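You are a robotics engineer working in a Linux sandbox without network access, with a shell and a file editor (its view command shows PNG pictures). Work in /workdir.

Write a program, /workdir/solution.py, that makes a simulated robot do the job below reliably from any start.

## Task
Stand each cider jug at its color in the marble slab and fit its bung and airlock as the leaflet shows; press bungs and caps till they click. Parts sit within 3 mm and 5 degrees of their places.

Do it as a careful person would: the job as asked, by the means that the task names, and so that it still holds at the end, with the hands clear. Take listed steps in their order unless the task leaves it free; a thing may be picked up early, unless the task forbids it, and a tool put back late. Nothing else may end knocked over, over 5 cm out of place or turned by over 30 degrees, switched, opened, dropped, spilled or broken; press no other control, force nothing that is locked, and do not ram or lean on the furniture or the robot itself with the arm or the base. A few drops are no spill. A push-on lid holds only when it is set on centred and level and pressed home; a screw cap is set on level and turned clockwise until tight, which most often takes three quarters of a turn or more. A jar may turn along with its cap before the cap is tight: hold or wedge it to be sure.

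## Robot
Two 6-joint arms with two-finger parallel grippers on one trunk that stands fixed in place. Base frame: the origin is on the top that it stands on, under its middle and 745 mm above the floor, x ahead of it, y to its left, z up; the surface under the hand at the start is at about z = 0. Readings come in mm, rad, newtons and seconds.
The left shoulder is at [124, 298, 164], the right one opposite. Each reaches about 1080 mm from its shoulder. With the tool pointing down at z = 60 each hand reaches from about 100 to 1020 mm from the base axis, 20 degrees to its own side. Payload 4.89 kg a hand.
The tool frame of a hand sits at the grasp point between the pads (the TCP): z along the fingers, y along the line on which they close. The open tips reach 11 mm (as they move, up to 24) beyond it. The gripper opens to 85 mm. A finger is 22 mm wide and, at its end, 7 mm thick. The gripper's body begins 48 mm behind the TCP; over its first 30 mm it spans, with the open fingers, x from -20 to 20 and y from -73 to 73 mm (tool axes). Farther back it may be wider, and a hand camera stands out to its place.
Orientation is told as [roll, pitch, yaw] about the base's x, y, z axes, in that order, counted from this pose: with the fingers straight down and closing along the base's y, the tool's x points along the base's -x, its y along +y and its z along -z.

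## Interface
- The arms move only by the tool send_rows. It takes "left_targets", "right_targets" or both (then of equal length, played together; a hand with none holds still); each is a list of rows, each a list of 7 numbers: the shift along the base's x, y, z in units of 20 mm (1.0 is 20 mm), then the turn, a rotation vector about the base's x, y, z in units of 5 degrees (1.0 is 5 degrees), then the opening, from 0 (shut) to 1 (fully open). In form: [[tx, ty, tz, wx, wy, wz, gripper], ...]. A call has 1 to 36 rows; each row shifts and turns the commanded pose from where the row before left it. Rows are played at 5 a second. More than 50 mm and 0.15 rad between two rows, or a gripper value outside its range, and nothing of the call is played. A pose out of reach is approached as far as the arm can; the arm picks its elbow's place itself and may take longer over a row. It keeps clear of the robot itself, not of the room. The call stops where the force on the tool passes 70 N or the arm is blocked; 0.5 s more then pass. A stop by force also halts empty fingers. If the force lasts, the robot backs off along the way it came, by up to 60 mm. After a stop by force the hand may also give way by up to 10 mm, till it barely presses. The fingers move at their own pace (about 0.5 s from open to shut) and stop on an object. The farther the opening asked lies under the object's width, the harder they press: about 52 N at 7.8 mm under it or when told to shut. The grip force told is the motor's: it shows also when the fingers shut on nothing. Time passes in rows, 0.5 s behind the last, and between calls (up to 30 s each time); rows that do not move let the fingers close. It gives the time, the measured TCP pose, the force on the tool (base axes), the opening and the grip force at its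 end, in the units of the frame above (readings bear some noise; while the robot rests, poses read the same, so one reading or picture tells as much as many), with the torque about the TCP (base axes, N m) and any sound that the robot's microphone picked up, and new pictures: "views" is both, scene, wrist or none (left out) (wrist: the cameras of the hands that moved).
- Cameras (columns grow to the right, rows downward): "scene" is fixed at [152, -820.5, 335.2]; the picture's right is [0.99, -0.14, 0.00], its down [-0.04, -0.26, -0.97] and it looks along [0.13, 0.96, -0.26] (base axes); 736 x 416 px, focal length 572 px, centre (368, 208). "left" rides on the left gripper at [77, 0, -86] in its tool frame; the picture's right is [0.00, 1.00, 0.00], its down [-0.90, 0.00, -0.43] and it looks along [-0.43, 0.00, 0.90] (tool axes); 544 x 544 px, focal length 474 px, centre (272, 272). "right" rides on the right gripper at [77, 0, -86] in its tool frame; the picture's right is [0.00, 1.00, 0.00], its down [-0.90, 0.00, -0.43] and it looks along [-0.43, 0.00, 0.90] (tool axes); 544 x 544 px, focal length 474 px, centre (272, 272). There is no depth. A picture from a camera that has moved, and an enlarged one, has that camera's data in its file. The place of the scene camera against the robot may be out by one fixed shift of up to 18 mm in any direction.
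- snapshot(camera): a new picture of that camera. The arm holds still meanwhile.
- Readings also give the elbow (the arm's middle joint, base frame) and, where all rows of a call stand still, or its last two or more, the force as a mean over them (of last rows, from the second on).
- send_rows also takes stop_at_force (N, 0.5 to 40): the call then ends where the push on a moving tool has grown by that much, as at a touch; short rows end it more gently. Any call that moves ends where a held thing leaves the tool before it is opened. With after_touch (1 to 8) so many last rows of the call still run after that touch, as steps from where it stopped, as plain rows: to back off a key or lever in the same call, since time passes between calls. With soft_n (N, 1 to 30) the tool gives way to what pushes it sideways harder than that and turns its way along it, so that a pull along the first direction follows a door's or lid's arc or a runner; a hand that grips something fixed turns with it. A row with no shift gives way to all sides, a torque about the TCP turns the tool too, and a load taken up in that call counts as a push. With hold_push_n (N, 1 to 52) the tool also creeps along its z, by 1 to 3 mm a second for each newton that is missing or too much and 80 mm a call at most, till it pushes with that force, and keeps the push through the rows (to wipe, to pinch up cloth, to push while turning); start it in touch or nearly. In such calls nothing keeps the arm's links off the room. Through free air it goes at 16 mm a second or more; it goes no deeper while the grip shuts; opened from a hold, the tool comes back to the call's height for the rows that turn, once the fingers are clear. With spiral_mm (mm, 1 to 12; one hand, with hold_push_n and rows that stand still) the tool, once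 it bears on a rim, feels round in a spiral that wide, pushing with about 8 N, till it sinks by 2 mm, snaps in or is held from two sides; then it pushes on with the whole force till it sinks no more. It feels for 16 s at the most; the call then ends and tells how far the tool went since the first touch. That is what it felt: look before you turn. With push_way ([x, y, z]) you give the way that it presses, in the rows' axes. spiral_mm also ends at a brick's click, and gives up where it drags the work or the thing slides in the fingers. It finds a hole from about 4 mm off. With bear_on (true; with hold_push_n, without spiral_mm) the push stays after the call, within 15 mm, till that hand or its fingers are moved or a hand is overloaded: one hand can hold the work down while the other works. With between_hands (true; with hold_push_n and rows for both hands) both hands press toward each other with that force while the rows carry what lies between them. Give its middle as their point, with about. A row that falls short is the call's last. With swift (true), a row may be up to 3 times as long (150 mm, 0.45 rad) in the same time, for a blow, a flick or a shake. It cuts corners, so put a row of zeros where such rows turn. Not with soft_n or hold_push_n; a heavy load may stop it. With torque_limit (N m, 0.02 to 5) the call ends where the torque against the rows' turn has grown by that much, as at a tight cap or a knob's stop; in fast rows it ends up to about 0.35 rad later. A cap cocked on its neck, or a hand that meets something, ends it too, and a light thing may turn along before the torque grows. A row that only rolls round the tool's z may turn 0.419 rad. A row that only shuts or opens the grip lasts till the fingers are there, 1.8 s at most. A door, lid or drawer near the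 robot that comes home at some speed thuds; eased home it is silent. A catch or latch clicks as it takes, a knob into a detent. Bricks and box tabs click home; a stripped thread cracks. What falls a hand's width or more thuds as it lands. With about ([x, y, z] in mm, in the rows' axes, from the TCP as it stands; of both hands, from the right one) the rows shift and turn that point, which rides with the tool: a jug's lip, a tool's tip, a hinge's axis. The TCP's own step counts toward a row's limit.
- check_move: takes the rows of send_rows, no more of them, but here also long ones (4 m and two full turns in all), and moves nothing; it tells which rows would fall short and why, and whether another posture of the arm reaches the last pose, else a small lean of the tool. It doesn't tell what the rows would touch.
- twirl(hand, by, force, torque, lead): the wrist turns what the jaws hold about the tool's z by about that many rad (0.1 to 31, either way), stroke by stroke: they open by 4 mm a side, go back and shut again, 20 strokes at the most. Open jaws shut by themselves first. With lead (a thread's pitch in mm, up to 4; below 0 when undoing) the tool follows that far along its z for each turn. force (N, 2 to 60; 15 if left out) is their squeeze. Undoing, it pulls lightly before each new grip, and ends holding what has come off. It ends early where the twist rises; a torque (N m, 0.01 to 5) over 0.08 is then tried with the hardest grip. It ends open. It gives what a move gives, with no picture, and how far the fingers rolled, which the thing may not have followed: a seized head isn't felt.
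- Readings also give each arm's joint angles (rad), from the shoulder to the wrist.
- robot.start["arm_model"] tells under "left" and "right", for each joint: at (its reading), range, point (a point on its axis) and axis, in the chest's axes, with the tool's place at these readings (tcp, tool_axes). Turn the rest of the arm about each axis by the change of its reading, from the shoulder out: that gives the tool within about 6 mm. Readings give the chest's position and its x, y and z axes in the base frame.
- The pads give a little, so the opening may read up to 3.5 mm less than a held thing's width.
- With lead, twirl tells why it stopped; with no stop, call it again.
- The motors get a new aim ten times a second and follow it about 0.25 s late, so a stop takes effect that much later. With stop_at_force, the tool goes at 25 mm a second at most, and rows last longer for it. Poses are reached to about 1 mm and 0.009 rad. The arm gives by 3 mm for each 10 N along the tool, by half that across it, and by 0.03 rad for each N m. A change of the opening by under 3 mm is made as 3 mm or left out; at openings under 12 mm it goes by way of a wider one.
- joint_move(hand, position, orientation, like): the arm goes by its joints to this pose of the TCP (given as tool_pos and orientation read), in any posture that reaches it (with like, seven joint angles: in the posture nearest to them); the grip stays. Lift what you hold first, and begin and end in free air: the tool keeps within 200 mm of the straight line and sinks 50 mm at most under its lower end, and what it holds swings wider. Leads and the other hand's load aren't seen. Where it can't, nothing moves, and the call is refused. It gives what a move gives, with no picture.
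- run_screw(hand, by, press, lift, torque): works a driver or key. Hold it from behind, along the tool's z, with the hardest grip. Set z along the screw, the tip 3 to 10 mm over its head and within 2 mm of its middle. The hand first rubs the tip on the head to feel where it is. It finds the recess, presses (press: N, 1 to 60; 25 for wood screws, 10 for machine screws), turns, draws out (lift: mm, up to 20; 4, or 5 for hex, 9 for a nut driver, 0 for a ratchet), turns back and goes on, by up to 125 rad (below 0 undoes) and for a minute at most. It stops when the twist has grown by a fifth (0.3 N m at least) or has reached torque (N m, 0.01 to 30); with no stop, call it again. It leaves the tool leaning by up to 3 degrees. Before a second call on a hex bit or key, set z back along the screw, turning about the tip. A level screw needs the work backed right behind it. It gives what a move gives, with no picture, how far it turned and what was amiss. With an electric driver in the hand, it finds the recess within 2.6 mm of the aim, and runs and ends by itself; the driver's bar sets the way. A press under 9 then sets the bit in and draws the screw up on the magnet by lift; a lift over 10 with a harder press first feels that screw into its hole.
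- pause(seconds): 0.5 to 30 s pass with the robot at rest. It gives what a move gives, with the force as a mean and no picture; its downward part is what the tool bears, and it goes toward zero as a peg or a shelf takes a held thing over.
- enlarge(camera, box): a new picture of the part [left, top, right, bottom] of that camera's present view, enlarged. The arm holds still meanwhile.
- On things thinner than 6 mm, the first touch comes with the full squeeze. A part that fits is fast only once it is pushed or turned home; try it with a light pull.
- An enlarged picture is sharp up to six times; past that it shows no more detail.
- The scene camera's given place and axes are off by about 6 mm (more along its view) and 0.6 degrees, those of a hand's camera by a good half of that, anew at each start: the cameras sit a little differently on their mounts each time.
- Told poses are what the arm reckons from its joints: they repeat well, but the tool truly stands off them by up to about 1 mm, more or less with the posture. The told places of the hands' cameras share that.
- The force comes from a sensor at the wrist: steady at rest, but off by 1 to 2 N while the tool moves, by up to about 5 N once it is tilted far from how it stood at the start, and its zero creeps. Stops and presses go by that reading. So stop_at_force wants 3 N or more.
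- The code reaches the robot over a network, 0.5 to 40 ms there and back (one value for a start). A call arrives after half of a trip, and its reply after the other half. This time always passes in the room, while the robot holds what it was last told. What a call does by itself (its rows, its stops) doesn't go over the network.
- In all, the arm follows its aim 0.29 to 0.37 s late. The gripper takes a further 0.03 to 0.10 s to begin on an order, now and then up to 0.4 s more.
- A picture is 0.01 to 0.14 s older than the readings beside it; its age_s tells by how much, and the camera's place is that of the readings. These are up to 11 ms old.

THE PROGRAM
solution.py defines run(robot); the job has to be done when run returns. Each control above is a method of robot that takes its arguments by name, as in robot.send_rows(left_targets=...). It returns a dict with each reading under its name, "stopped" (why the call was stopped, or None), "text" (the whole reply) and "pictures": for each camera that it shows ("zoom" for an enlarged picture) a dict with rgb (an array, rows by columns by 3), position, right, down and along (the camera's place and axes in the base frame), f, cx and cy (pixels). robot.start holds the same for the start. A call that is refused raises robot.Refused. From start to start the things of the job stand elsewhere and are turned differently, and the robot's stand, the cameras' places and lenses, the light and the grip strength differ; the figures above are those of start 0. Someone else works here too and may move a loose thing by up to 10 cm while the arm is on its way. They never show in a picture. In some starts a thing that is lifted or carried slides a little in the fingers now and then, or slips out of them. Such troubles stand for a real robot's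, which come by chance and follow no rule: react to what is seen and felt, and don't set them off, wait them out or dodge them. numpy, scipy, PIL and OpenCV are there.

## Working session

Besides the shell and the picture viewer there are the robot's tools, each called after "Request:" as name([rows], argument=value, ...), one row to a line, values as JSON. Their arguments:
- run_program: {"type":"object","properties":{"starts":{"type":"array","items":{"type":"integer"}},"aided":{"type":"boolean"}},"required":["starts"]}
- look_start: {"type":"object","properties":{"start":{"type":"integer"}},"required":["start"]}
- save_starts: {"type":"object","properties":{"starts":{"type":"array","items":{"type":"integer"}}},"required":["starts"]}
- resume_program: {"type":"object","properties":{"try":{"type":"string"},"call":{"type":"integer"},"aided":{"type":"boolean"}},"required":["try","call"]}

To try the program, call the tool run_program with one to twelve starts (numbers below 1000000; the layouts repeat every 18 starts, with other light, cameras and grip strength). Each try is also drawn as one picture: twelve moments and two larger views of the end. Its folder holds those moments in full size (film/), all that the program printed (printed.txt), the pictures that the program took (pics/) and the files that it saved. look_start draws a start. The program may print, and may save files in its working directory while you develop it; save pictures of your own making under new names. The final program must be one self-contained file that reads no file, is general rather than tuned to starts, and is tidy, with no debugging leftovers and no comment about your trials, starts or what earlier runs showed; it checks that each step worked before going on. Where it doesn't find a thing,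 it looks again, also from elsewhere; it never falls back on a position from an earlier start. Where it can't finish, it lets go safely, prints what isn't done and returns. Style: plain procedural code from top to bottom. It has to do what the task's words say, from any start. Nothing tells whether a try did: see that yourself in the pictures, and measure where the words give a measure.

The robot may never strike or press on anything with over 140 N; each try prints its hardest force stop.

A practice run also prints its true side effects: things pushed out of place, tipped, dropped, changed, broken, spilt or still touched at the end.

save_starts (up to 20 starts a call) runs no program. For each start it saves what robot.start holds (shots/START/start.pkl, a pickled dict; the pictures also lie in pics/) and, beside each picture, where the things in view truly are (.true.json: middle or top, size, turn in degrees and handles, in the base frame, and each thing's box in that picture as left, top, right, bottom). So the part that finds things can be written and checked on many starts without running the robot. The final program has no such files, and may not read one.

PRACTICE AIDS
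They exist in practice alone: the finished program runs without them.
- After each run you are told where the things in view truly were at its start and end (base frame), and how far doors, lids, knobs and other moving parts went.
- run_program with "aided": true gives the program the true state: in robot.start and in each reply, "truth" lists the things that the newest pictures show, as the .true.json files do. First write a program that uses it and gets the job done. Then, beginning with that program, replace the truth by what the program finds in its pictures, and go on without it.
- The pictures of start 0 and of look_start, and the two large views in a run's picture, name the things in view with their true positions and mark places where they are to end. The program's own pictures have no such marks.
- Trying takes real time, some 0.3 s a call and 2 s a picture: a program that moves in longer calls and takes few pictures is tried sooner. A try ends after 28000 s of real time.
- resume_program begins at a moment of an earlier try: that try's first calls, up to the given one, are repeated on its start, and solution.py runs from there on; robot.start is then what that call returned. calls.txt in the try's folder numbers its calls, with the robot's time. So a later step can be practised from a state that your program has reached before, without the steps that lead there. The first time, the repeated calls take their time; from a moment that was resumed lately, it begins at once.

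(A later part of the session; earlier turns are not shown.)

```bash
cd /workdir && ls && wc -l core.py solution.py && diff core_050.py core.py | head -150
```

```text
__pycache__
aided.py
aided3.py
bench.py
blk.py
by.py
by2.py
c1.py
c2.py
c2a.txt
c2b.txt
cap1.py
core.py
core_022.py
core_035.py
core_048.py
core_050.py
cs2.py
cstat.py
cy.py
devtail.py
ed.py
exp_head.py
exp_tail.py
expo.py
f1.py
f2.py
fd.py
ff.py
ff2.py
ff3.py
fl.py
fset.pkl
fset.py
full.py
gf.py
h1.py
h2.py
h3.py
head2.py
hf.py
hf2.py
hf3.py
hf4.py
hf5.py
hf6.py
j1.py
j2.pkl
j2.py
j3.py
j4.py
j5.py
j6.py
jo.py
jset.pkl
jset.py
ld.py
lib0.py
mk.sh
mkexp.py
mkexp2.py
mkset.py
mont.py
mounts.pkl
mv.py
opt1.py
opt2.py
opt3.py
pics
rep.py
runs
shots
solution.py
start0
t1.py
t10.py
t1b.py
t2.py
t3.py
t4.py
t5.py
t6.py
t7.py
t8.py
t9.py
tab.py
v0.py
v1.png
v1.py
v2.png
vis.py
vt.py
x1.py
x2.py
x3.py
x4.py
x5.py
  823 core.py
  935 solution.py
 1758 total
235,236c235,236
<     fits = [fit_slab(view, recess - RECESS * heading(way), way if glaze == "blue" else way + 180)
<             for way in (end - 3, end, end + 3)]
---
>     fits = [fit_slab(view, recess - RECESS * heading(way) + rise * UP, way if glaze == "blue" else way + 180)
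>             for way in (end - 3, end, end + 3) for rise in (0, -10, 10)]
253a254,267
> def refine_mount(pictures, mount, near):
>     """Fits the slab in each picture and the mount to those fits, by turns. Returns the mount and the slab."""
>     for _ in range(4):
>         views = [make_view(picture, mount) for picture in pictures]
>         fits = [find_slab(view, "blue", near, 30) or find_slab(view, "brown", near, 30) for view in views]
>         sightings = [(picture, fit) for picture, fit in zip(pictures, fits) if fit]
>         if not sightings:
>             break
>         before, (mount, error) = mount, solve_mount(sightings)
>         if len(sightings) >= 5 and error < 1.0 and np.linalg.norm((mount - before)[:3]) < 1.5:
>             return mount, sightings[0][1]
>     raise Trouble("the views of the slab do not agree")
> 
> 
460,468c474
<     for _ in range(2):
<         views = [make_view(picture, arm.mount) for picture in pictures]
<         fits = [find_slab(view, "blue", slab["top"], 20) or find_slab(view, "brown", slab["top"], 20) for view in views]
<         sightings = [(picture, fit) for picture, fit in zip(pictures, fits) if fit]
<         mount, error = solve_mount(sightings) if len(sightings) >= 5 else (None, np.inf)
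<         if error > 1.0:
<             raise Trouble("the views of the slab do not agree")
<         arm.mount = mount
<     arm.slab = sightings[0][1]
---
>     arm.mount, arm.slab = refine_mount(pictures, arm.mount, slab["top"])
689,693c695,696
< def place_part(arm, kind):
<     """Takes a part to its place and sees that it sits there. A bung or cap still stands proud, to be pressed."""
<     set_in(arm, kind, *take(arm, kind))
<     if kind in ("bung", "cap"):
<         return
---
> def see_seated(arm, kind):
>     """Sees that a part sits in its place and at its height."""
700a704,710
> def place_part(arm, kind):
>     """Takes a part to its place. A bung or cap then still stands proud, to be pressed."""
>     set_in(arm, kind, *take(arm, kind))
>     if kind not in ("bung", "cap"):
>         see_seated(arm, kind)
> 
> 
802c812,813
<     finishing = {"jug": [align_handle], "bung": [press_home, align_handle], "float": [centre_float], "cap": [press_home]}
---
>     finishing = {"jug": [align_handle], "bung": [press_home, align_handle], "float": [centre_float],
>                  "cap": [press_home, see_seated]}
```

```bash
cd /workdir && sed -n 1,420p core.py
```

```text
"""Stands two cider jugs in the marble slab and fits each with its bung and airlock.

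Each arm serves the board on its own side and finds everything with its hand camera.
The leaflet's order is kept: jugs, bungs, chambers, floats, caps. Units are mm, degrees and newtons.
A thing's place is the middle of its top.
"""
from types import SimpleNamespace

import cv2
import numpy as np
from scipy.optimize import least_squares
from scipy.spatial.transform import Rotation

UP = np.array([0.0, 0.0, 1.0])
TOOL_DOWN = np.diag([-1.0, 1.0, -1.0])
SIDES = {"left": 1, "right": -1}
GLAZES = ("blue", "brown")
FULL_OPENING = 85.0
SHUT_TIPS = 23.7        # how far the shut finger tips reach beyond the TCP
CAMERA_BEHIND = 77.0    # how far the hand camera stands out from the tool's axis
ARM_GIVE = 0.4          # mm for each newton along the tool
TRAVEL = 320.0          # TCP height at which a held part clears everything on the top
HOVER = 34.0            # TCP height over a part's top for the last look before gripping it
CLEARANCE = 22.0        # how much wider than a part the fingers open
SLAB_TOP = 18.0
RECESS = 55.7           # from the slab's middle to each recess
BLOCK = (56.5, 25.0)    # half the length and width of the block in which a bung and a chamber stand
SEARCH = ((0, 0), (-60, 0), (70, 0), (0, 110), (0, -110), (90, 130), (90, -130), (-70, 130), (-70, -130))
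ATTEMPTS = 6

# stands, seat: height of the top on the board and when fitted.   grip: TCP over the top when held.
# width, squeeze: the part's width and how far under it the fingers are sent.
# base: the part that it goes into.   entry: how deep it goes in.
# proud: how far over its seat it may stop when set in with a light push.
# pace: mm a row while feeling for the seat; the cap goes slowly, as a jolt shifts the float under it.
PARTS = {
    "jug": dict(stands=154, seat=148, grip=3.0, width=35, squeeze=9, base="recess", entry=12, proud=3.0, pace=3),
    "bung": dict(stands=60, seat=160, grip=13.7, width=33, squeeze=11, base="jug", entry=16, proud=13.5, pace=3),
    "chamber": dict(stands=96, seat=208, grip=-7.0, width=34, squeeze=6, base="bung", entry=34, proud=2.0, pace=3),
    "float": dict(stands=49, seat=200, grip=2.7, width=22, squeeze=6, base="chamber", entry=15, proud=8.0, pace=3),
    "cap": dict(stands=24, seat=211, grip=12.7, width=40, squeeze=8, base="chamber", entry=9, proud=4.5, pace=1.2),
}

# hull: (height, radius) of the rings that make up the silhouette.
# rings: (height, radius, sense) of sharp inner edges.   tones: weights of red, green, blue that rise into the part.
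SHAPES = {
    "recess": dict(hull=[(0, 41.3)], rings=[], tones=[(-0.3, -0.7, 0)]),
    "jug": dict(hull=[(-1, 17), (-50, 37.3), (-55, 39), (-58.8, 39.4)], rings=[(0, 12.3, 1)], tones=[(-0.5, -0.6, 0.1)]),
    "bung": dict(hull=[(0, 15.4), (-2.5, 16.4), (-12.3, 16.3)], rings=[(0, 5.95, -1)],
                 tones=[(0.7, 0, -1), (0.5, 0.3, -0.5)]),
    "chamber": dict(hull=[(-0.5, 17), (-48, 17)], rings=[(-0.5, 17, 1), (-0.5, 15.4, -1)],
                    tones=[(-1, -0.5, 1.4), (0.1, 0.8, 0.6)]),
    "float": dict(hull=[(0, 9.5), (-2.5, 11), (-37, 11)], rings=[], tones=[(0, 0, 1), (-0.7, 0, 1)]),
    "cap": dict(hull=[(0, 18.9), (-2.2, 19.6), (-12, 19.6)], rings=[], tones=[(1, -1.2, 0)]),
}
# In the hand's shade the float may be darker than its background; in its chamber only its top shows well.
SHADED = {**SHAPES, "float": dict(hull=SHAPES["float"]["hull"], rings=[(0, 9.5, 1)],
                                  tones=[(0, 0, 1), (0, 0, -1), (1, 0, 0), (-1, 0, 0)])}
FITTED = {**SHAPES, "float": dict(hull=[(0, 10)], rings=[], tones=[(0.4, 0.4, 0.4)])}

# (radius, height) along the middle of a jug's handle
HANDLE = np.array([(20, -12.5), (23, -12.3), (26, -13), (29, -15), (32, -18.5), (34.5, -22.5), (36.5, -26.5),
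                   (38.5, -32), (40, -33)])


class Trouble(Exception):
    """A step did not work out."""


# ---------------------------------------------------------------- geometry

def heading(yaw):
    return np.array([np.cos(np.radians(yaw)), np.sin(np.radians(yaw)), 0.0])


def turned(yaw, pitch=0.0):
    return Rotation.from_euler("ZY", [yaw, pitch], degrees=True).as_matrix()


def tool_axes(yaw, lean=0.0):
    """The tool pointing down, leaning about the line on which its fingers close."""
    return turned(yaw, lean) @ TOOL_DOWN


def wrap(angle):
    return (angle + 180) % 360 - 180


def at_height(place, height):
    return np.array([place[0], place[1], height], float)


def apart(one, other):
    return float(np.hypot(one[0] - other[0], one[1] - other[1]))


def ramp(values, low, high):
    return np.clip((values - low) / (high - low), 0, 1)


# ---------------------------------------------------------------- pictures

def camera_of(picture, mount):
    """The camera's place and axes, corrected by its mount's shift and turn."""
    axes = np.array([picture["right"], picture["down"], picture["along"]], float)
    return {"place": np.array(picture["position"], float) + mount[:3] @ axes,
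            "axes": Rotation.from_rotvec(mount[3:]).as_matrix() @ axes,
            "f": picture["f"], "centre": np.array([picture["cx"], picture["cy"]]) - 0.5}


def make_view(picture, mount):
    """A picture with its camera and, for each colour of the job, a map of where it shows."""
    rgb = cv2.GaussianBlur(np.asarray(picture["rgb"], np.float32), (0, 0), 0.8)
    red, green, blue = np.moveaxis(np.log(rgb + 8), 2, 0)
    redness, yellowness = red - green, green - blue
    light = rgb.max(axis=2) / max(float(np.percentile(rgb.max(axis=2), 70)), 1.0)
    grey = ramp(np.abs(redness) + np.abs(yellowness), 0.55, 0.25)
    colours = {
        "blue": ramp(yellowness, -0.2, -0.45) * ramp(redness, 0.15, -0.05),
        "brown": ramp(redness, 0.36, 0.48) * ramp(redness, 1.15, 0.9) * ramp(light, 0.95, 0.75) * ramp(light, 0.08, 0.16),
        "orange": ramp(redness + yellowness, 0.95, 1.3) * ramp(redness, 1.0, 0.8) * ramp(light, 0.45, 0.65),
        "red": ramp(redness, 0.55, 0.78) * ramp(light, 0.4, 0.7),
        "grey": grey * ramp(light, 0.15, 0.3),
        "white": grey * ramp(light, 0.6, 0.95),
        "dark": ramp(light, 0.4, 0.15),
    }
    return {**camera_of(picture, mount), "picture": picture, "rgb": rgb, "colours": colours}


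def project(view, points):
    local = (points - view["place"]) @ view["axes"].T
    return view["centre"] + view["f"] * local[..., :2] / np.maximum(local[..., 2:], 1.0)


def sample(image, pixels):
    pixels = pixels.astype(np.float32)
    return cv2.remap(image, pixels[..., 0], pixels[..., 1], cv2.INTER_LINEAR)


def candidates(view, pattern, near, reach, count):
    """The best places near a point for a pattern of coloured rings (height, inner, outer, colour, weight)."""
    cell = 1.5
    half = int((reach + max(ring[2] for ring in pattern)) / cell) + 1
    grid = np.stack(np.meshgrid(*[np.arange(-half, half + 1) * cell] * 2), axis=-1)
    distance = np.linalg.norm(grid, axis=2)
    score = np.zeros(distance.shape)
    for height, inner, outer, colour, weight in pattern:
        plane = np.dstack([grid + near[:2], np.full(distance.shape, near[2] + height)])
        middle = slice(half - int(outer / cell), half + int(outer / cell) + 1)
        ring = ((distance >= inner) & (distance <= outer))[middle, middle].astype(np.float32)
        score += weight * cv2.filter2D(sample(view["colours"][colour], project(view, plane)), -1, ring / ring.sum())
    score[distance > reach] = -1
    found = []
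    for _ in range(count):
        best = np.unravel_index(score.argmax(), score.shape)
        found.append((near + [*grid[best], 0], float(score[best])))
        score[np.linalg.norm(grid - grid[best], axis=2) < 25] = -1
    return found


def contrast(view, pixels, normals, offsets, tones):
    """The relative rise of any of the tones into an outline at offsets along its normals, and which points are in view."""
    at = pixels[:, None] + offsets[:, None] * normals[:, None]
    outer, inner = sample(view["rgb"], at - normals[:, None]), sample(view["rgb"], at + normals[:, None])
    shown = ((at > 2) & (at < np.array(view["rgb"].shape[1::-1]) - 3)).all(axis=(1, 2))
    level = (inner + outer).max(axis=2).mean(axis=1, keepdims=True) / 2
    return ((inner - outer) @ np.array(tones).T).max(axis=2) / (level + 20) * shown[:, None], shown


def fit_outline(view, outline, tones, guess, spread, search):
    """Fits outline(values) -> (points, tangents) to the picture's edges; support is the share that lies on one."""
    guess, spread = np.array(guess, float), np.array(spread, float)
    values = guess.copy()
    for stage, reach in enumerate((search, 5, 3, 2, 1.5)):
        points, tangents = outline(values)
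        pixels = project(view, points)
        along = project(view, points + 0.1 * tangents) - pixels
        normals = along[:, ::-1] * [1, -1] / np.linalg.norm(along, axis=1, keepdims=True)
        slopes = 100 * np.stack([((project(view, outline(values + nudge)[0]) - pixels) * normals).sum(axis=1)
                                 for nudge in np.diag(spread / 100)], axis=1)
        offsets = np.arange(-reach, reach + 0.1, 0.25)
        rise, shown = contrast(view, pixels, normals, offsets, tones)
        if stage == 0:
            shifts = np.stack(np.meshgrid(offsets[::2], offsets[::2]), axis=-1).reshape(-1, 2)
            shifts = shifts[np.linalg.norm(shifts, axis=1) <= reach]
            index = np.round((normals @ shifts.T + reach) * 4).astype(int)
            votes = np.tanh(np.take_along_axis(rise, index, axis=1) / 0.25).sum(axis=0)
            miss, trust = normals @ shifts[votes.argmax()], shown * 1.0
        else:
            miss = offsets[rise.argmax(axis=1)]
            trust = (np.abs(miss) < reach) * ramp(rise.max(axis=1), 0.02, 0.1)
        weight = trust
        for _ in range(5):
            step = np.linalg.solve(slopes.T @ (slopes * weight[:, None]) + np.eye(len(values)),
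                                   slopes.T @ (weight * miss) + (guess - values) / spread)
            weight = trust / (1 + ((miss - slopes @ step) / (0.35 * min(reach, 5))) ** 2)
        values = values + step * spread
    good = trust * (np.abs(miss - slopes @ step) < 1)
    return {"values": values, "support": good.sum() / max(shown.sum(), 0.6 * len(shown)), "good": good,
            "edges": pixels + miss[:, None] * normals, "normals": normals}


# ---------------------------------------------------------------- the slab

def slab_outline(values):
    """The long sides and the two colour bars of the slab at (x, y, z, yaw), with the marble to their right."""
    lines = [((-125, 68), (125, 68), 20), ((125, -68), (-125, -68), 20)]
    for x in (-115, 115):
        lines += [((x + 7.3, -37), (x + 7.3, 37), 20), ((x + 5, 39.7), (x - 5, 39.7), 8),
                  ((x - 7.3, 37), (x - 7.3, -37), 20), ((x - 5, -39.7), (x + 5, -39.7), 8)]
    axes = np.array([heading(values[3]), heading(values[3] + 90)])
    points = np.concatenate([np.linspace(start, end, count) for start, end, count in lines])
    tangents = np.concatenate([np.tile(np.sign(np.subtract(end, start)), (count, 1)) for start, end, count in lines])
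    return values[:3] + points @ axes, tangents @ axes


def fit_slab(view, middle, yaw, search=12):
    fit = fit_outline(view, slab_outline, [(-0.3, -0.7, 0)], [*middle, yaw], [4, 4, 4, 3], search)
    return {**fit, "top": at_height(fit["values"], SLAB_TOP), "yaw": wrap(fit["values"][3])}


def find_slab(view, glaze, near, reach):
    """The slab, found by its empty recess of one colour. Its yaw points to the blue end."""
    pattern = [(-12, 0, 36, glaze, 0.5), (0, 46, 52, "white", 0.5)]
    recess, score = candidates(view, pattern, near, reach + RECESS, 1)[0]
    if score < 0.6:
        return None

    def shows(colour, distance):
        strips = [recess + distance * heading(yaw) + np.outer(range(-38, 39, 4), heading(yaw + 90)) for yaw in range(360)]
        return sample(view["colours"][colour], project(view, np.array(strips))).mean(axis=1)

    bar = 2 * shows(glaze, 60) - shows(glaze, 49) - shows(glaze, 71) - shows("white", 60) + shows("white", 71)
    end = np.convolve(np.tile(bar, 3), np.ones(5), "same")[360:720].argmax()
    fits = [fit_slab(view, recess - RECESS * heading(way) + rise * UP, way if glaze == "blue" else way + 180)
            for way in (end - 3, end, end + 3) for rise in (0, -10, 10)]
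    fit = max(fits, key=lambda fit: fit["support"])
    return fit if fit["support"] > 0.55 else None


def solve_mount(sightings):
    """The camera's shift and turn on its mount that make views of the slab from several sides agree."""
    def misses(unknown):
        points = slab_outline([*unknown[6:8], SLAB_TOP + 0.8, unknown[8]])[0]
        rows = [((project(camera_of(picture, unknown[:6]), points) - fit["edges"]) * fit["normals"]).sum(axis=1) * fit["good"]
                for picture, fit in sightings]
        return np.concatenate(rows + [unknown[:6] / [2, 2, 4, 0.003, 0.003, 0.003]])

    start = np.concatenate([np.zeros(6), sightings[0][1]["values"][[0, 1, 3]]])
    result = least_squares(misses, start, x_scale=[1, 1, 1, 0.003, 0.003, 0.003, 1, 1, 0.3])
    return result.x[:6], float(np.sqrt(np.mean(result.fun ** 2)))


def refine_mount(pictures, mount, near):
    """Fits the slab in each picture and the mount to those fits, by turns. Returns the mount and the slab."""
    for _ in range(4):
        views = [make_view(picture, mount) for picture in pictures]
        fits = [find_slab(view, "blue", near, 30) or find_slab(view, "brown", near, 30) for view in views]
        sightings = [(picture, fit) for picture, fit in zip(pictures, fits) if fit]
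        if not sightings:
            break
        before, (mount, error) = mount, solve_mount(sightings)
        if len(sightings) >= 5 and error < 1.0 and np.linalg.norm((mount - before)[:3]) < 1.5:
            return mount, sightings[0][1]
    raise Trouble("the views of the slab do not agree")


# ---------------------------------------------------------------- the parts

def round_outline(view, shape, top):
    """The silhouette and sharp rings of an upright round part, as points about its top and their tangents."""
    eye = view["place"] - top
    outward = np.array([heading(angle) for angle in range(0, 360, 4)])
    around = np.cross(UP, outward)
    heights, radii = np.array(shape["hull"], float).T
    scale = eye[2] / (eye[2] - heights)
    ring = (np.outer(outward @ eye, 1 - scale) + radii * scale).argmax(axis=1)
    points, tangents = [outward * radii[ring, None] + UP * heights[ring, None]], [around]
    for height, radius, sense in shape["rings"]:
        points.append((outward * radius + UP * height)[::2])
        tangents.append(sense * around[::2])
    return np.concatenate(points), np.concatenate(tangents)


def fit_part(view, shape, top, spread=(4, 4, 0.1), search=14, squash=np.eye(3)):
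    points, tangents = round_outline(view, shape, top)
    fit = fit_outline(view, lambda place: (place + points @ squash, tangents), shape["tones"], top, spread, search)
    return {**fit, "top": fit["values"]}


def fit_standing(view, shape, top):
    """An upright part near a place, at that height unless its size in the picture clearly tells another."""
    level = fit_part(view, shape, top)
    if level["support"] > 0.6:
        return level
    sight = (view["place"] - top) / (view["place"] - top)[2]
    others = [fit_part(view, shape, top + rise * sight, (4, 4, 4)) for rise in (-12, -6, 6, 12)]
    free = max(others, key=lambda fit: fit["support"])
    return free if free["support"] > level["support"] + 0.2 else level


def colour_pattern(kind, glaze):
    return {"jug": [(-45, 22, 35, glaze, 1), (-60, 47, 54, glaze, -0.7), (0, 0, 8, "dark", 0.3)],
            "bung": [(0, 8, 14.5, "orange", 1), (-6, 22, 27, "orange", -1), (0, 0, 4, "orange", -0.5)],
            "chamber": [(-24, 0, 14, "grey", 1), (-24, 27, 33, "grey", -0.7), (-20, 0, 8, "white", -0.2)],
            "float": [(0, 0, 9, "white", 1), (0, 15, 19, "white", -0.7)],
            "cap": [(0, 0, 17, "red", 1), (-6, 25, 30, "red", -1)]}[kind]


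def find_part(view, kind, glaze, near, reach):
    """The upright part of this kind that is best seen within reach of a place."""
    least = 0.1 if kind == "chamber" else 0.35
    fits = [{**fit_standing(view, SHAPES[kind], top), "score": score}
            for top, score in candidates(view, colour_pattern(kind, glaze), near, reach, 6) if score > least]
    return max((fit for fit in fits if fit["support"] > 0.55), key=lambda fit: fit["support"] + fit["score"] / 2, default=None)


def find_fitted(view, kind, glaze, near, reach):
    """A part that sits on top of the jug of this colour in the slab (or that jug itself)."""
    lip, score = candidates(view, colour_pattern("jug", glaze), at_height(near, PARTS["jug"]["seat"]), reach, 1)[0]
    if score < 0.3:
        return None
    fits = [fit_part(view, FITTED[kind], at_height(start, PARTS[kind]["seat"]))
            for start in (fit_part(view, SHAPES["jug"], lip)["top"], lip, near)]
    return max((fit for fit in fits if fit["support"] > 0.42), key=lambda fit: fit["support"], default=None)


def handle_yaw(view, top, near, reach):
    """The way that a jug's handle points: that in which both of its sides show as edges."""
    yaws = near + np.arange(-reach, reach, 0.5)
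    across = np.arange(-5.5, 5.6, 0.25)
    middles = top + HANDLE[:, :1] * np.array([[heading(yaw)] for yaw in yaws]) + HANDLE[:, 1:] * UP
    spots = middles[:, :, None] + across[:, None] * np.array([[[heading(yaw + 90)]] for yaw in yaws])
    tones = np.log(sample(view["rgb"], project(view, spots).reshape(len(yaws), -1, 2)) + 20).reshape(spots.shape)
    change = np.tanh(np.linalg.norm(tones[:, :, 4:] - tones[:, :, :-4], axis=3) / 0.3)
    side = np.exp(-0.5 * ((across[2:-2] - 3.4) / 0.6) ** 2)
    return wrap(yaws[np.sqrt((change @ side) * (change @ side[::-1])).mean(axis=1).argmax()])


def vent_turn(view, top, yaw):
    """How far a cap's ring of eight vents is turned from a yaw."""
    angles = np.arange(0, 360, 2)
    rings = top + np.array([[radius * heading(yaw + angle) for angle in angles] for radius in (10, 11, 12, 13)])
    darkness = -sample(view["rgb"], project(view, rings))[..., 0].min(axis=0)
    return np.degrees(np.angle(darkness @ np.exp(8j * np.radians(angles)))) / 8


# ---------------------------------------------------------------- moving an arm

def measured(arm):
    axes = Rotation.from_euler("xyz", arm.reply[arm.hand + "_orientation"]).as_matrix() @ TOOL_DOWN
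    return np.array(arm.reply[arm.hand + "_tool_pos"], float), axes


def push_felt(arm):
    return arm.reply[arm.hand + "_ft_force"][2]


def make_row(shift, turn, opening):
    return [*map(float, shift / 20), *map(float, np.degrees(turn) / 5), float(np.clip(opening / FULL_OPENING, 0, 1))]


def send(arm, place, axes, step=40.0, rest=0, **options):
    """Moves the tool on a straight line, keeps track of the commanded pose and tells whether it got through."""
    shift, turn = place - arm.place, Rotation.from_matrix(axes @ arm.axes.T).as_rotvec()
    count = int(max(1, np.ceil(np.linalg.norm(shift) / step), np.ceil(np.linalg.norm(turn) / 0.14)))
    rows = [make_row(shift / count, turn / count, arm.opening)] * count + [make_row(0 * shift, 0 * turn, arm.opening)] * rest
    for first in range(0, len(rows), 36):
        arm.reply = arm.robot.send_rows(**{arm.hand + "_targets": rows[first:first + 36]}, views="none", **options)
        arm.clicked = arm.clicked or any(line.startswith("heard") and ("snap" in line or "click" in line)
                                         for line in arm.reply["text"].splitlines())
        if arm.reply["stopped"]:
            break
    reached, reached_axes = measured(arm)
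    if not arm.reply["stopped"] and "hold_push_n" in options:
        arm.place, arm.axes = at_height(place, reached[2] - ARM_GIVE * options["hold_push_n"]), axes
    elif not arm.reply["stopped"]:
        free = not options and np.linalg.norm(reached - place) < 3 and abs(push_felt(arm)) < 10
        arm.place, arm.axes = place + (0.25 * (reached - place) if free else 0), axes
    elif "measured" in arm.reply["stopped"]:
        arm.place, arm.axes = reached, reached_axes
    else:
        share = np.clip((reached - arm.place) @ shift / max(shift @ shift, 1e-9), -20, 1)
        arm.place = arm.place + share * shift
        arm.axes = Rotation.from_rotvec(max(share, 0) * turn).as_matrix() @ arm.axes
    return not arm.reply["stopped"]


def holds(arm):
    """Tells whether a part is between the fingers. The grip slackens for a moment while a part slides in it."""
    if arm.reply[arm.hand + "_finger_force"] < 8 and arm.reply[arm.hand + "_gripper_width"] > arm.opening + 1.5:
        send(arm, arm.place, arm.axes, rest=4)
    return arm.reply[arm.hand + "_finger_force"] > 3 and arm.reply[arm.hand + "_gripper_width"] > 12


def move(arm, place, axes=None, step=40.0):
    """A move through free air. It goes on after a stop for a part that has only slid in the fingers."""
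    axes = arm.axes if axes is None else axes
    for _ in range(3):
        through = send(arm, place, axes, step)
        slid = not through and "left the tool" in arm.reply["stopped"]
        if arm.taken and not holds(arm):
            raise Trouble("it slipped out of the fingers")
        if not slid:
            break
    if not through or np.linalg.norm(measured(arm)[0] - place) > 6:
        raise Trouble("the arm did not get through")


def set_fingers(arm, opening):
    arm.opening = opening
    send(arm, arm.place, arm.axes, rest=2)


def travel(arm, place, axes):
    """Goes straight up to the travelling height and then over a place."""
    if abs(arm.place[2] - TRAVEL) > 3:
        move(arm, at_height(arm.place, TRAVEL), step=30)
    move(arm, at_height(place, TRAVEL), axes, step=30 if arm.taken else 45)
```

```bash
cd /workdir && sed -n 420,823p core.py
```

```text
def in_reach(arm, poses):
    rows, place, axes = [], arm.place, arm.axes
    for next_place, next_axes in poses:
        rows.append(make_row(next_place - place, Rotation.from_matrix(next_axes @ axes.T).as_rotvec(), arm.opening))
        place, axes = next_place, next_axes
    return "every row is in reach" in arm.robot.check_move(**{arm.hand + "_targets": rows})["text"]


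def park(arm):
    travel(arm, [330, 520 * SIDES[arm.hand]], tool_axes(0))


# ---------------------------------------------------------------- looking

def look(arm):
    reply = arm.robot.snapshot(camera=arm.hand)
    return make_view(reply["pictures"][arm.hand], arm.mount)


def seek(arm, name, find, near, yaw, ahead):
    """Looks for a thing from over a place, then from around it; ends with it that far ahead of the camera.

    Every other look is steeper, for what hides or glares. A held part is not carried out toward the leaflet.
    """
    for number, around in enumerate(SEARCH):
        if arm.taken and around[0] > 0:
            continue
        stand_off = (CAMERA_BEHIND - (min(ahead, 25) if number % 2 else ahead)) * heading(yaw)
        spot, reach = near + [*around, 0], 140
        for _ in range(3):
            viewpoint = (at_height(spot + stand_off, TRAVEL), tool_axes(yaw))
            if not in_reach(arm, [(at_height(arm.place, TRAVEL), arm.axes), viewpoint]):
                break
            travel(arm, *viewpoint)
            view = look(arm)
            found = find(view, spot, reach)
            if found is None:
                break
            if apart(found["top"], spot) < 25:
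                return {**found, "view": view}
            spot, reach = at_height(found["top"], near[2]), 40
    raise Trouble(f"the {name} is not to be seen")


def calibrate(arm):
    """Finds the slab and, by looking at it from several sides and heights, how the camera sits on the hand."""
    in_front = np.array([310.0, 80.0, SLAB_TOP])
    slab = seek(arm, "slab", lambda view, spot, reach: find_slab(view, "blue", spot, reach), in_front, 0, CAMERA_BEHIND)
    pictures = [slab["view"]["picture"]]
    for height, yaw in ((300, -45), (210, -45), (210, 45), (210, 135), (300, 135)):
        move(arm, at_height(slab["top"], height), tool_axes(-SIDES[arm.hand] * yaw))
        pictures.append(look(arm)["picture"])
    arm.mount, arm.slab = refine_mount(pictures, arm.mount, slab["top"])


def survey(arm, glazes):
    """Finds the jug on this arm's side of the slab and notes where to look for the other parts of its board."""
    def find_jug(view, spot, reach):
        jugs = [(find_part(view, "jug", glaze, spot, reach), glaze) for glaze in glazes]
        return max(({**jug, "glaze": glaze} for jug, glaze in jugs if jug), key=lambda jug: jug["score"], default=None)

    beside = at_height(arm.slab["top"] + [50, 290 * SIDES[arm.hand], 0], PARTS["jug"]["stands"])
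    jug = seek(arm, "jug", find_jug, beside, 0, CAMERA_BEHIND)
    arm.glaze = jug["glaze"]
    arm.last_seen = {kind: at_height(jug["top"] - [55, 45, 0], part["stands"]) for kind, part in PARTS.items()}
    arm.last_seen["jug"] = jug["top"]


def recess_offset(arm, yaw):
    """The way from the middle of a slab with this yaw to the recess for this arm's jug."""
    return RECESS * heading(yaw) * (1 if arm.glaze == "blue" else -1)


def locate_part(arm, kind):
    """Where a part stands now and which way it faces. The small parts face the way that their board does."""
    found = seek(arm, kind, lambda view, spot, reach: find_part(view, kind, arm.glaze, spot, reach),
                 arm.last_seen[kind], 0, 50 if kind == "jug" else CAMERA_BEHIND)
    arm.last_seen[kind] = top = found["top"]
    if kind == "jug":
        return top, handle_yaw(found["view"], top, 0, 180)
    if kind == "bung":
        chamber = find_part(found["view"], "chamber", arm.glaze, at_height(top, PARTS["chamber"]["stands"]), 75)
        if chamber and abs(apart(chamber["top"], top) - 63) < 4:
            arm.last_seen["chamber"] = chamber["top"]
            arm.board_yaw = np.degrees(np.arctan2(*(top - chamber["top"])[1::-1]))
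    return top, arm.board_yaw


def locate_fitted(arm, kind, yaw):
    """Where a part sits on this arm's jug in the slab."""
    found = seek(arm, kind + " in the slab", lambda view, spot, reach: find_fitted(view, kind, arm.glaze, spot, reach),
                 at_height(arm.axis, PARTS[kind]["seat"]), yaw, 35)
    arm.axis = found["top"]
    return found


def locate_seat(arm, kind, yaw):
    """Where the held part's top is to be let go."""
    if kind == "jug":
        arm.slab = seek(arm, "slab", lambda view, spot, reach: find_slab(view, arm.glaze, spot, reach),
                        arm.slab["top"], wrap(2 * arm.slab["yaw"] + 180) / 2, 15)
        arm.axis = arm.slab["top"] + recess_offset(arm, arm.slab["yaw"])
    else:
        locate_fitted(arm, PARTS[kind]["base"], yaw)
    if kind == "float":
        return at_height(arm.axis, PARTS["chamber"]["seat"] + 1.5 + SHUT_TIPS - PARTS["float"]["grip"])
    return at_height(arm.axis, PARTS[kind]["seat"])


# ---------------------------------------------------------------- taking a part

def grasp_pose(kind, top, yaw, lean, aside):
    """The tool's pose with its pads' ends on a part; a lean keeps the ends where they are, a little higher."""
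    axes = tool_axes(yaw, lean)
    return top + aside * heading(yaw) + UP * (PARTS[kind]["grip"] - 19 + lean / 6) - 19 * axes[:, 2], axes


def meets_block(arm, kind, top, yaw):
    """Tells whether the open fingers round a float or cap would come down on the block of its board."""
    inside = (PARTS[kind]["width"] + CLEARANCE) / 2
    fingers = [(x, side * y, 0) for x in (-11, 0, 11) for y in (inside, inside + 12) for side in (-1, 1)]
    block = (arm.last_seen["bung"] + arm.last_seen["chamber"]) / 2
    spots = (top + fingers @ turned(yaw).T - block) @ turned(arm.board_yaw)
    return kind in ("float", "cap") and (np.abs(spots[:, :2]) < np.add(BLOCK, 2.5)).all(axis=1).any()


def choose_grasp(arm, kind, top, facing):
    """The tool's turn against the part, its lean and its way aside, with which the arm reaches the part and its seat.

    The fingers keep off a jug's handle, and stand askew to the row of small parts to keep off the neighbours.
    Beside the block, or where they were blocked before, they come from other sides.
    """
    if kind == "jug":
        options = [(180, 0, 0), (0, 0, 0)]
    else:
        ways = [(twist, aside) for aside in (0, -4, 4) for twist in np.roll([45, 135, 0, 90], -arm.blocked)]
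        free = [(twist, aside) for twist, aside in ways
                if not meets_block(arm, kind, top + aside * heading(facing + twist), facing + twist)]
        options = [(twist, lean, aside) for lean in (0, 4, 8, 12, 16, 20) for twist, aside in (free or ways)[:2]]
    seat = at_height(arm.slab["top"] + recess_offset(arm, arm.slab["yaw"]), PARTS[kind]["seat"])
    for twist, lean, aside in options:
        start, axes = grasp_pose(kind, top, facing + twist, lean, aside)
        end, end_axes = grasp_pose(kind, seat, arm.slab["yaw"] + twist, lean, aside)
        over = (at_height(start, TRAVEL), axes)
        margin = [(start + nudge, axes) for nudge in ([-3, -3, -2], [-3, 3, -2], [0, 0, 0])]
        if in_reach(arm, [over, *margin, over, (at_height(end, TRAVEL), end_axes), (end, end_axes)]):
            return twist, lean, aside
    raise Trouble("it is out of reach")


def lower(arm, place):
    """Lowers the open fingers, ready to stop at a touch."""
    if not send(arm, place, arm.axes, stop_at_force=8) and arm.place[2] > place[2] + 2:
        arm.blocked += 1
        raise Trouble("the fingers met something on the way down")


def grip(arm, kind, top, yaw, lean=0, aside=0):
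    """Lowers the open fingers round a part from close over it and shuts them."""
    place, axes = grasp_pose(kind, top, yaw, lean, aside)
    move(arm, at_height(place, top[2] + HOVER), axes)
    lower(arm, place)
    set_fingers(arm, PARTS[kind]["width"] - PARTS[kind]["squeeze"])
    if not holds(arm):
        raise Trouble("the fingers shut on nothing")


def take(arm, kind):
    """Finds a part, grips it and lifts it to the travelling height. Returns the grasp that was chosen."""
    arm.opening = PARTS[kind]["width"] + CLEARANCE
    top, facing = locate_part(arm, kind)
    twist, lean, aside = choose_grasp(arm, kind, top, facing)
    place, axes = grasp_pose(kind, top, facing + twist, lean, aside)
    travel(arm, place, axes)
    move(arm, at_height(place, max(top[2], PARTS["chamber"]["stands"]) + HOVER))
    lower(arm, at_height(place, top[2] + HOVER))
    view = look(arm)
    close = fit_standing(view, SHADED[kind], top)
    if close["support"] < 0.4 or apart(close["top"], top) > 10:
        raise Trouble("it is no longer where it was seen")
    arm.last_seen[kind] = top = close["top"]
    if kind == "jug" and twist:
        facing = handle_yaw(view, top, facing, 8)
    grip(arm, kind, top, facing + twist, lean, aside)
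    arm.taken, arm.blocked = (arm.place, arm.axes), 0
    move(arm, arm.place + 45 * UP, step=15)
    move(arm, at_height(arm.place, TRAVEL), step=30)
    return twist, lean, aside


def let_go(arm):
    arm.taken = None
    set_fingers(arm, arm.reply[arm.hand + "_gripper_width"] + CLEARANCE)
    move(arm, arm.place + 38 * UP, step=20)


# ---------------------------------------------------------------- fitting a part

def measure_hold(arm, view, kind, yaw, twist, lean, aside):
    """Sees how the part now sits in the fingers.

    Returns the tool's axes that make it face right, and the way from the TCP to its top then.
    """
    place = measured(arm)[0]
    expected = place - grasp_pose(kind, np.zeros(3), yaw, lean, aside)[0]
    across = heading(yaw + 90)
    give = 1 - arm.reply[arm.hand + "_gripper_width"] / 32.6 if kind == "bung" else 0
    fits = [fit_part(view, SHADED[kind], expected + rise * UP, (2, 2, 2), 8, np.eye(3) - give * np.outer(across, across))
            for rise in (0, -3, 3, -6, 6, -9, 9, -12, 12, -15, -18)]
    fit = max(fits, key=lambda fit: fit["support"])
    if fit["support"] < 0.35:
        return tool_axes(yaw, lean), expected - place
    swing = vent_turn(view, fit["top"], yaw) if kind == "cap" else 0.0
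    if kind == "jug" and twist:
        swing = wrap(handle_yaw(view, fit["top"], yaw - twist, 30) - yaw + twist)
    return tool_axes(yaw - swing, lean), turned(-swing) @ (fit["top"] - place)


def withdraw(arm, place):
    """Draws the held part back to a place, unless a light pull shows that it is stuck and takes the jug along."""
    start = arm.place
    send(arm, start + 9 * UP, arm.axes, step=3, rest=3)
    if push_felt(arm) < arm.load - 3:
        send(arm, start, arm.axes, step=3, stop_at_force=8)
        return False
    move(arm, place, step=10)
    return True


def work_in(arm):
    """Twists a bung to and fro under a light push, less each time, so that it settles square in the neck."""
    axes = arm.axes
    for angle in (0, 17, -15, 13, -11, 9, -7, 0):
        send(arm, arm.place, turned(angle) @ axes, rest=2, hold_push_n=4)


def set_in(arm, kind, twist, lean, aside):
    """Lowers the held part into its place with a light push, and lets go once it has gone in far enough.

    A bung that drops in without any drag will not catch: it is turned a little and set in again.
    """
    part, further = PARTS[kind], 30 if twist < 90 else -30
    for _ in range(5):
        seat = locate_seat(arm, kind, arm.slab["yaw"] + twist)
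        yaw = arm.slab["yaw"] + twist
        clear = (part["entry"] + 32) * UP
        place, axes = grasp_pose(kind, seat, yaw, lean, aside)
        travel(arm, place, axes)
        move(arm, place + clear, step=25)
        view = look(arm)
        axes, to_top = measure_hold(arm, view, kind, yaw, twist, lean, aside)
        base = fit_part(view, SHAPES[part["base"]], arm.axis, search=6)
        support, shift = (0.25, 3.5) if kind == "jug" else (0.35, 2.0)
        if base["support"] > support and apart(base["top"], seat) < shift:
            seat = at_height(base["top"], seat[2])
        place = at_height(seat - to_top, place[2]) if kind == "float" else seat - to_top
        send(arm, place + (part["entry"] + 8) * UP, axes, step=12, rest=2)
        arm.clicked, arm.load = False, push_felt(arm)
        send(arm, place - (0 if kind == "float" else 4) * UP, axes, part["pace"], stop_at_force=9 if kind == "bung" else 6)
        if not holds(arm):
            raise Trouble("it slipped out of the fingers")
        proud = measured(arm)[0][2] - place[2]
        loose = kind == "bung" and proud < 3 and not arm.clicked
        if (proud < part["proud"] and not loose) or not withdraw(arm, place + clear):
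            if kind == "bung" and not arm.clicked:
                work_in(arm)
            let_go(arm)
            return
        if loose:
            twist += further
    raise Trouble("it does not go in")


def see_seated(arm, kind):
    """Sees that a part sits in its place and at its height."""
    found = locate_fitted(arm, kind, arm.slab["yaw"] + (180 if kind == "jug" else 45))
    seen = fit_standing(found["view"], FITTED[kind], found["top"])
    if seen["top"][2] > PARTS[kind]["seat"] + 6:
        arm.last_seen[kind] = seen["top"]
        raise Trouble("it sits too high")


def place_part(arm, kind):
    """Takes a part to its place. A bung or cap then still stands proud, to be pressed."""
    set_in(arm, kind, *take(arm, kind))
    if kind not in ("bung", "cap"):
        see_seated(arm, kind)


def press_home(arm, kind):
    """Presses on a bung or cap with the shut finger tips, harder step by step, till it clicks."""
    if arm.clicked:
        return
    if arm.place[2] > TRAVEL - 3:
        locate_fitted(arm, kind, arm.slab["yaw"] + 45)
    home = at_height(arm.axis, PARTS[kind]["seat"] + SHUT_TIPS)
    axes = tool_axes(arm.slab["yaw"] + 45)
    move(arm, home + 35 * UP, axes)
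    set_fingers(arm, 0)
    if send(arm, home - 5 * UP, axes, PARTS[kind]["pace"], stop_at_force=5):
        raise Trouble("it is not there to be pressed")
    for _ in range(20):
        if not send(arm, arm.place - 2.5 * UP, axes) or arm.clicked or push_felt(arm) > 62:
            break
    move(arm, home + 35 * UP, step=20)
    if not arm.clicked:
        raise Trouble("it did not click")


def align_handle(arm, kind):
    """Sees that the jug's handle points to the blue end, and turns the jug in its recess where it does not."""
    arm.opening = PARTS["jug"]["width"] + CLEARANCE
    for allowed in (2.0, 2.5, 3.0, 3.5):
        found = locate_fitted(arm, kind, arm.slab["yaw"] + 180)
        lip = at_height(found["top"], PARTS["jug"]["seat"])
        slabs = [fit_slab(found["view"], at_height(lip, SLAB_TOP) - recess_offset(arm, yaw), yaw)
                 for yaw in arm.slab["yaw"] + np.arange(-30, 31, 5)]
        slab = max(slabs, key=lambda fit: fit["support"])
        if slab["support"] > 0.4:
            arm.slab = slab
        facing = handle_yaw(found["view"], lip, arm.slab["yaw"], 40)
        if abs(wrap(facing - arm.slab["yaw"])) < allowed:
            return
        travel(arm, lip, tool_axes(facing + 180))
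        grip(arm, "jug", lip, facing + 180)
        send(arm, arm.place, tool_axes(arm.slab["yaw"] + 180), rest=2)
        let_go(arm)
    raise Trouble("the handle points the wrong way")


def centre_float(arm, kind):
    """Sees that the float stands in the middle of its chamber, and slides it there under the shut finger tips."""
    for allowed in (1.7, 2.0, 2.3, 2.6, 3.0):
        found = locate_fitted(arm, kind, arm.slab["yaw"] + 45)
        top = fit_part(found["view"], SHADED[kind], found["top"], search=5)["top"]
        rim = fit_part(found["view"], SHAPES["chamber"], at_height(top, PARTS["chamber"]["seat"]))["top"]
        if apart(rim, top) < allowed:
            return
        touch = at_height((rim + top) / 2, PARTS[kind]["seat"] + SHUT_TIPS)
        move(arm, touch + 20 * UP)
        set_fingers(arm, 0)
        if not send(arm, touch - 4 * UP, arm.axes, 1.2, stop_at_force=3) and arm.place[2] < touch[2] + 3:
            send(arm, arm.place + at_height(rim - top, 0), arm.axes, 0.5, hold_push_n=3)
        move(arm, arm.place + 25 * UP, step=10)
    raise Trouble("it stands off the middle")


# ---------------------------------------------------------------- the job

def back_off(arm):
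    """Ends an attempt safely: a part that is being carried goes back to where it was taken from."""
    taken, arm.taken = arm.taken, None
    if taken and holds(arm):
        place, axes = taken
        send(arm, at_height(arm.place, TRAVEL), arm.axes, step=25)
        send(arm, at_height(place, TRAVEL), axes, step=30)
        send(arm, place + 45 * UP, axes, step=25)
        send(arm, place - 8 * UP, axes, step=3, stop_at_force=6)
    if holds(arm):
        set_fingers(arm, arm.reply[arm.hand + "_gripper_width"] + CLEARANCE)
    send(arm, at_height(arm.place, TRAVEL), arm.axes, step=25)


def attempt(arm, step, *details):
    """Does a step, trying afresh where it goes wrong. Tells whether it worked."""
    for _ in range(ATTEMPTS):
        try:
            step(arm, *details)
            return True
        except (Trouble, arm.robot.Refused) as trouble:
            print(f"{arm.hand} arm, {step.__name__.replace('_', ' ')}", *details, "-", trouble)
            back_off(arm)
    return False


def make_arm(robot, hand):
    arm = SimpleNamespace(robot=robot, hand=hand, reply=robot.start, opening=FULL_OPENING, mount=np.zeros(6),
                          taken=None, clicked=False, load=0.0, blocked=0, glaze=None, board_yaw=-90.0, done=[])
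    arm.place, arm.axes = measured(arm)
    return arm


def run(robot):
    arms = [make_arm(robot, hand) for hand in SIDES]
    for arm in arms:
        attempt(arm, park)
    for arm in arms:
        if attempt(arm, calibrate):
            attempt(arm, survey, [glaze for glaze in GLAZES if all(glaze != other.glaze for other in arms)])
        attempt(arm, park)
    finishing = {"jug": [align_handle], "bung": [press_home, align_handle], "float": [centre_float],
                 "cap": [press_home, see_seated]}
    for number, kind in enumerate(PARTS):
        steps = [place_part, *finishing.get(kind, [])]
        for arm in arms:
            if arm.glaze and len(arm.done) == number:
                if all(attempt(arm, step, kind) for step in steps):
                    arm.done.append(kind)
                attempt(arm, park)
    missing = [f"{glaze} {kind}" for glaze in GLAZES for kind in PARTS
               if not any(arm.glaze == glaze and kind in arm.done for arm in arms)]
    print("Not done: " + ", ".join(missing) if missing else "Both jugs stand in the slab with bungs and airlocks fitted.")
```

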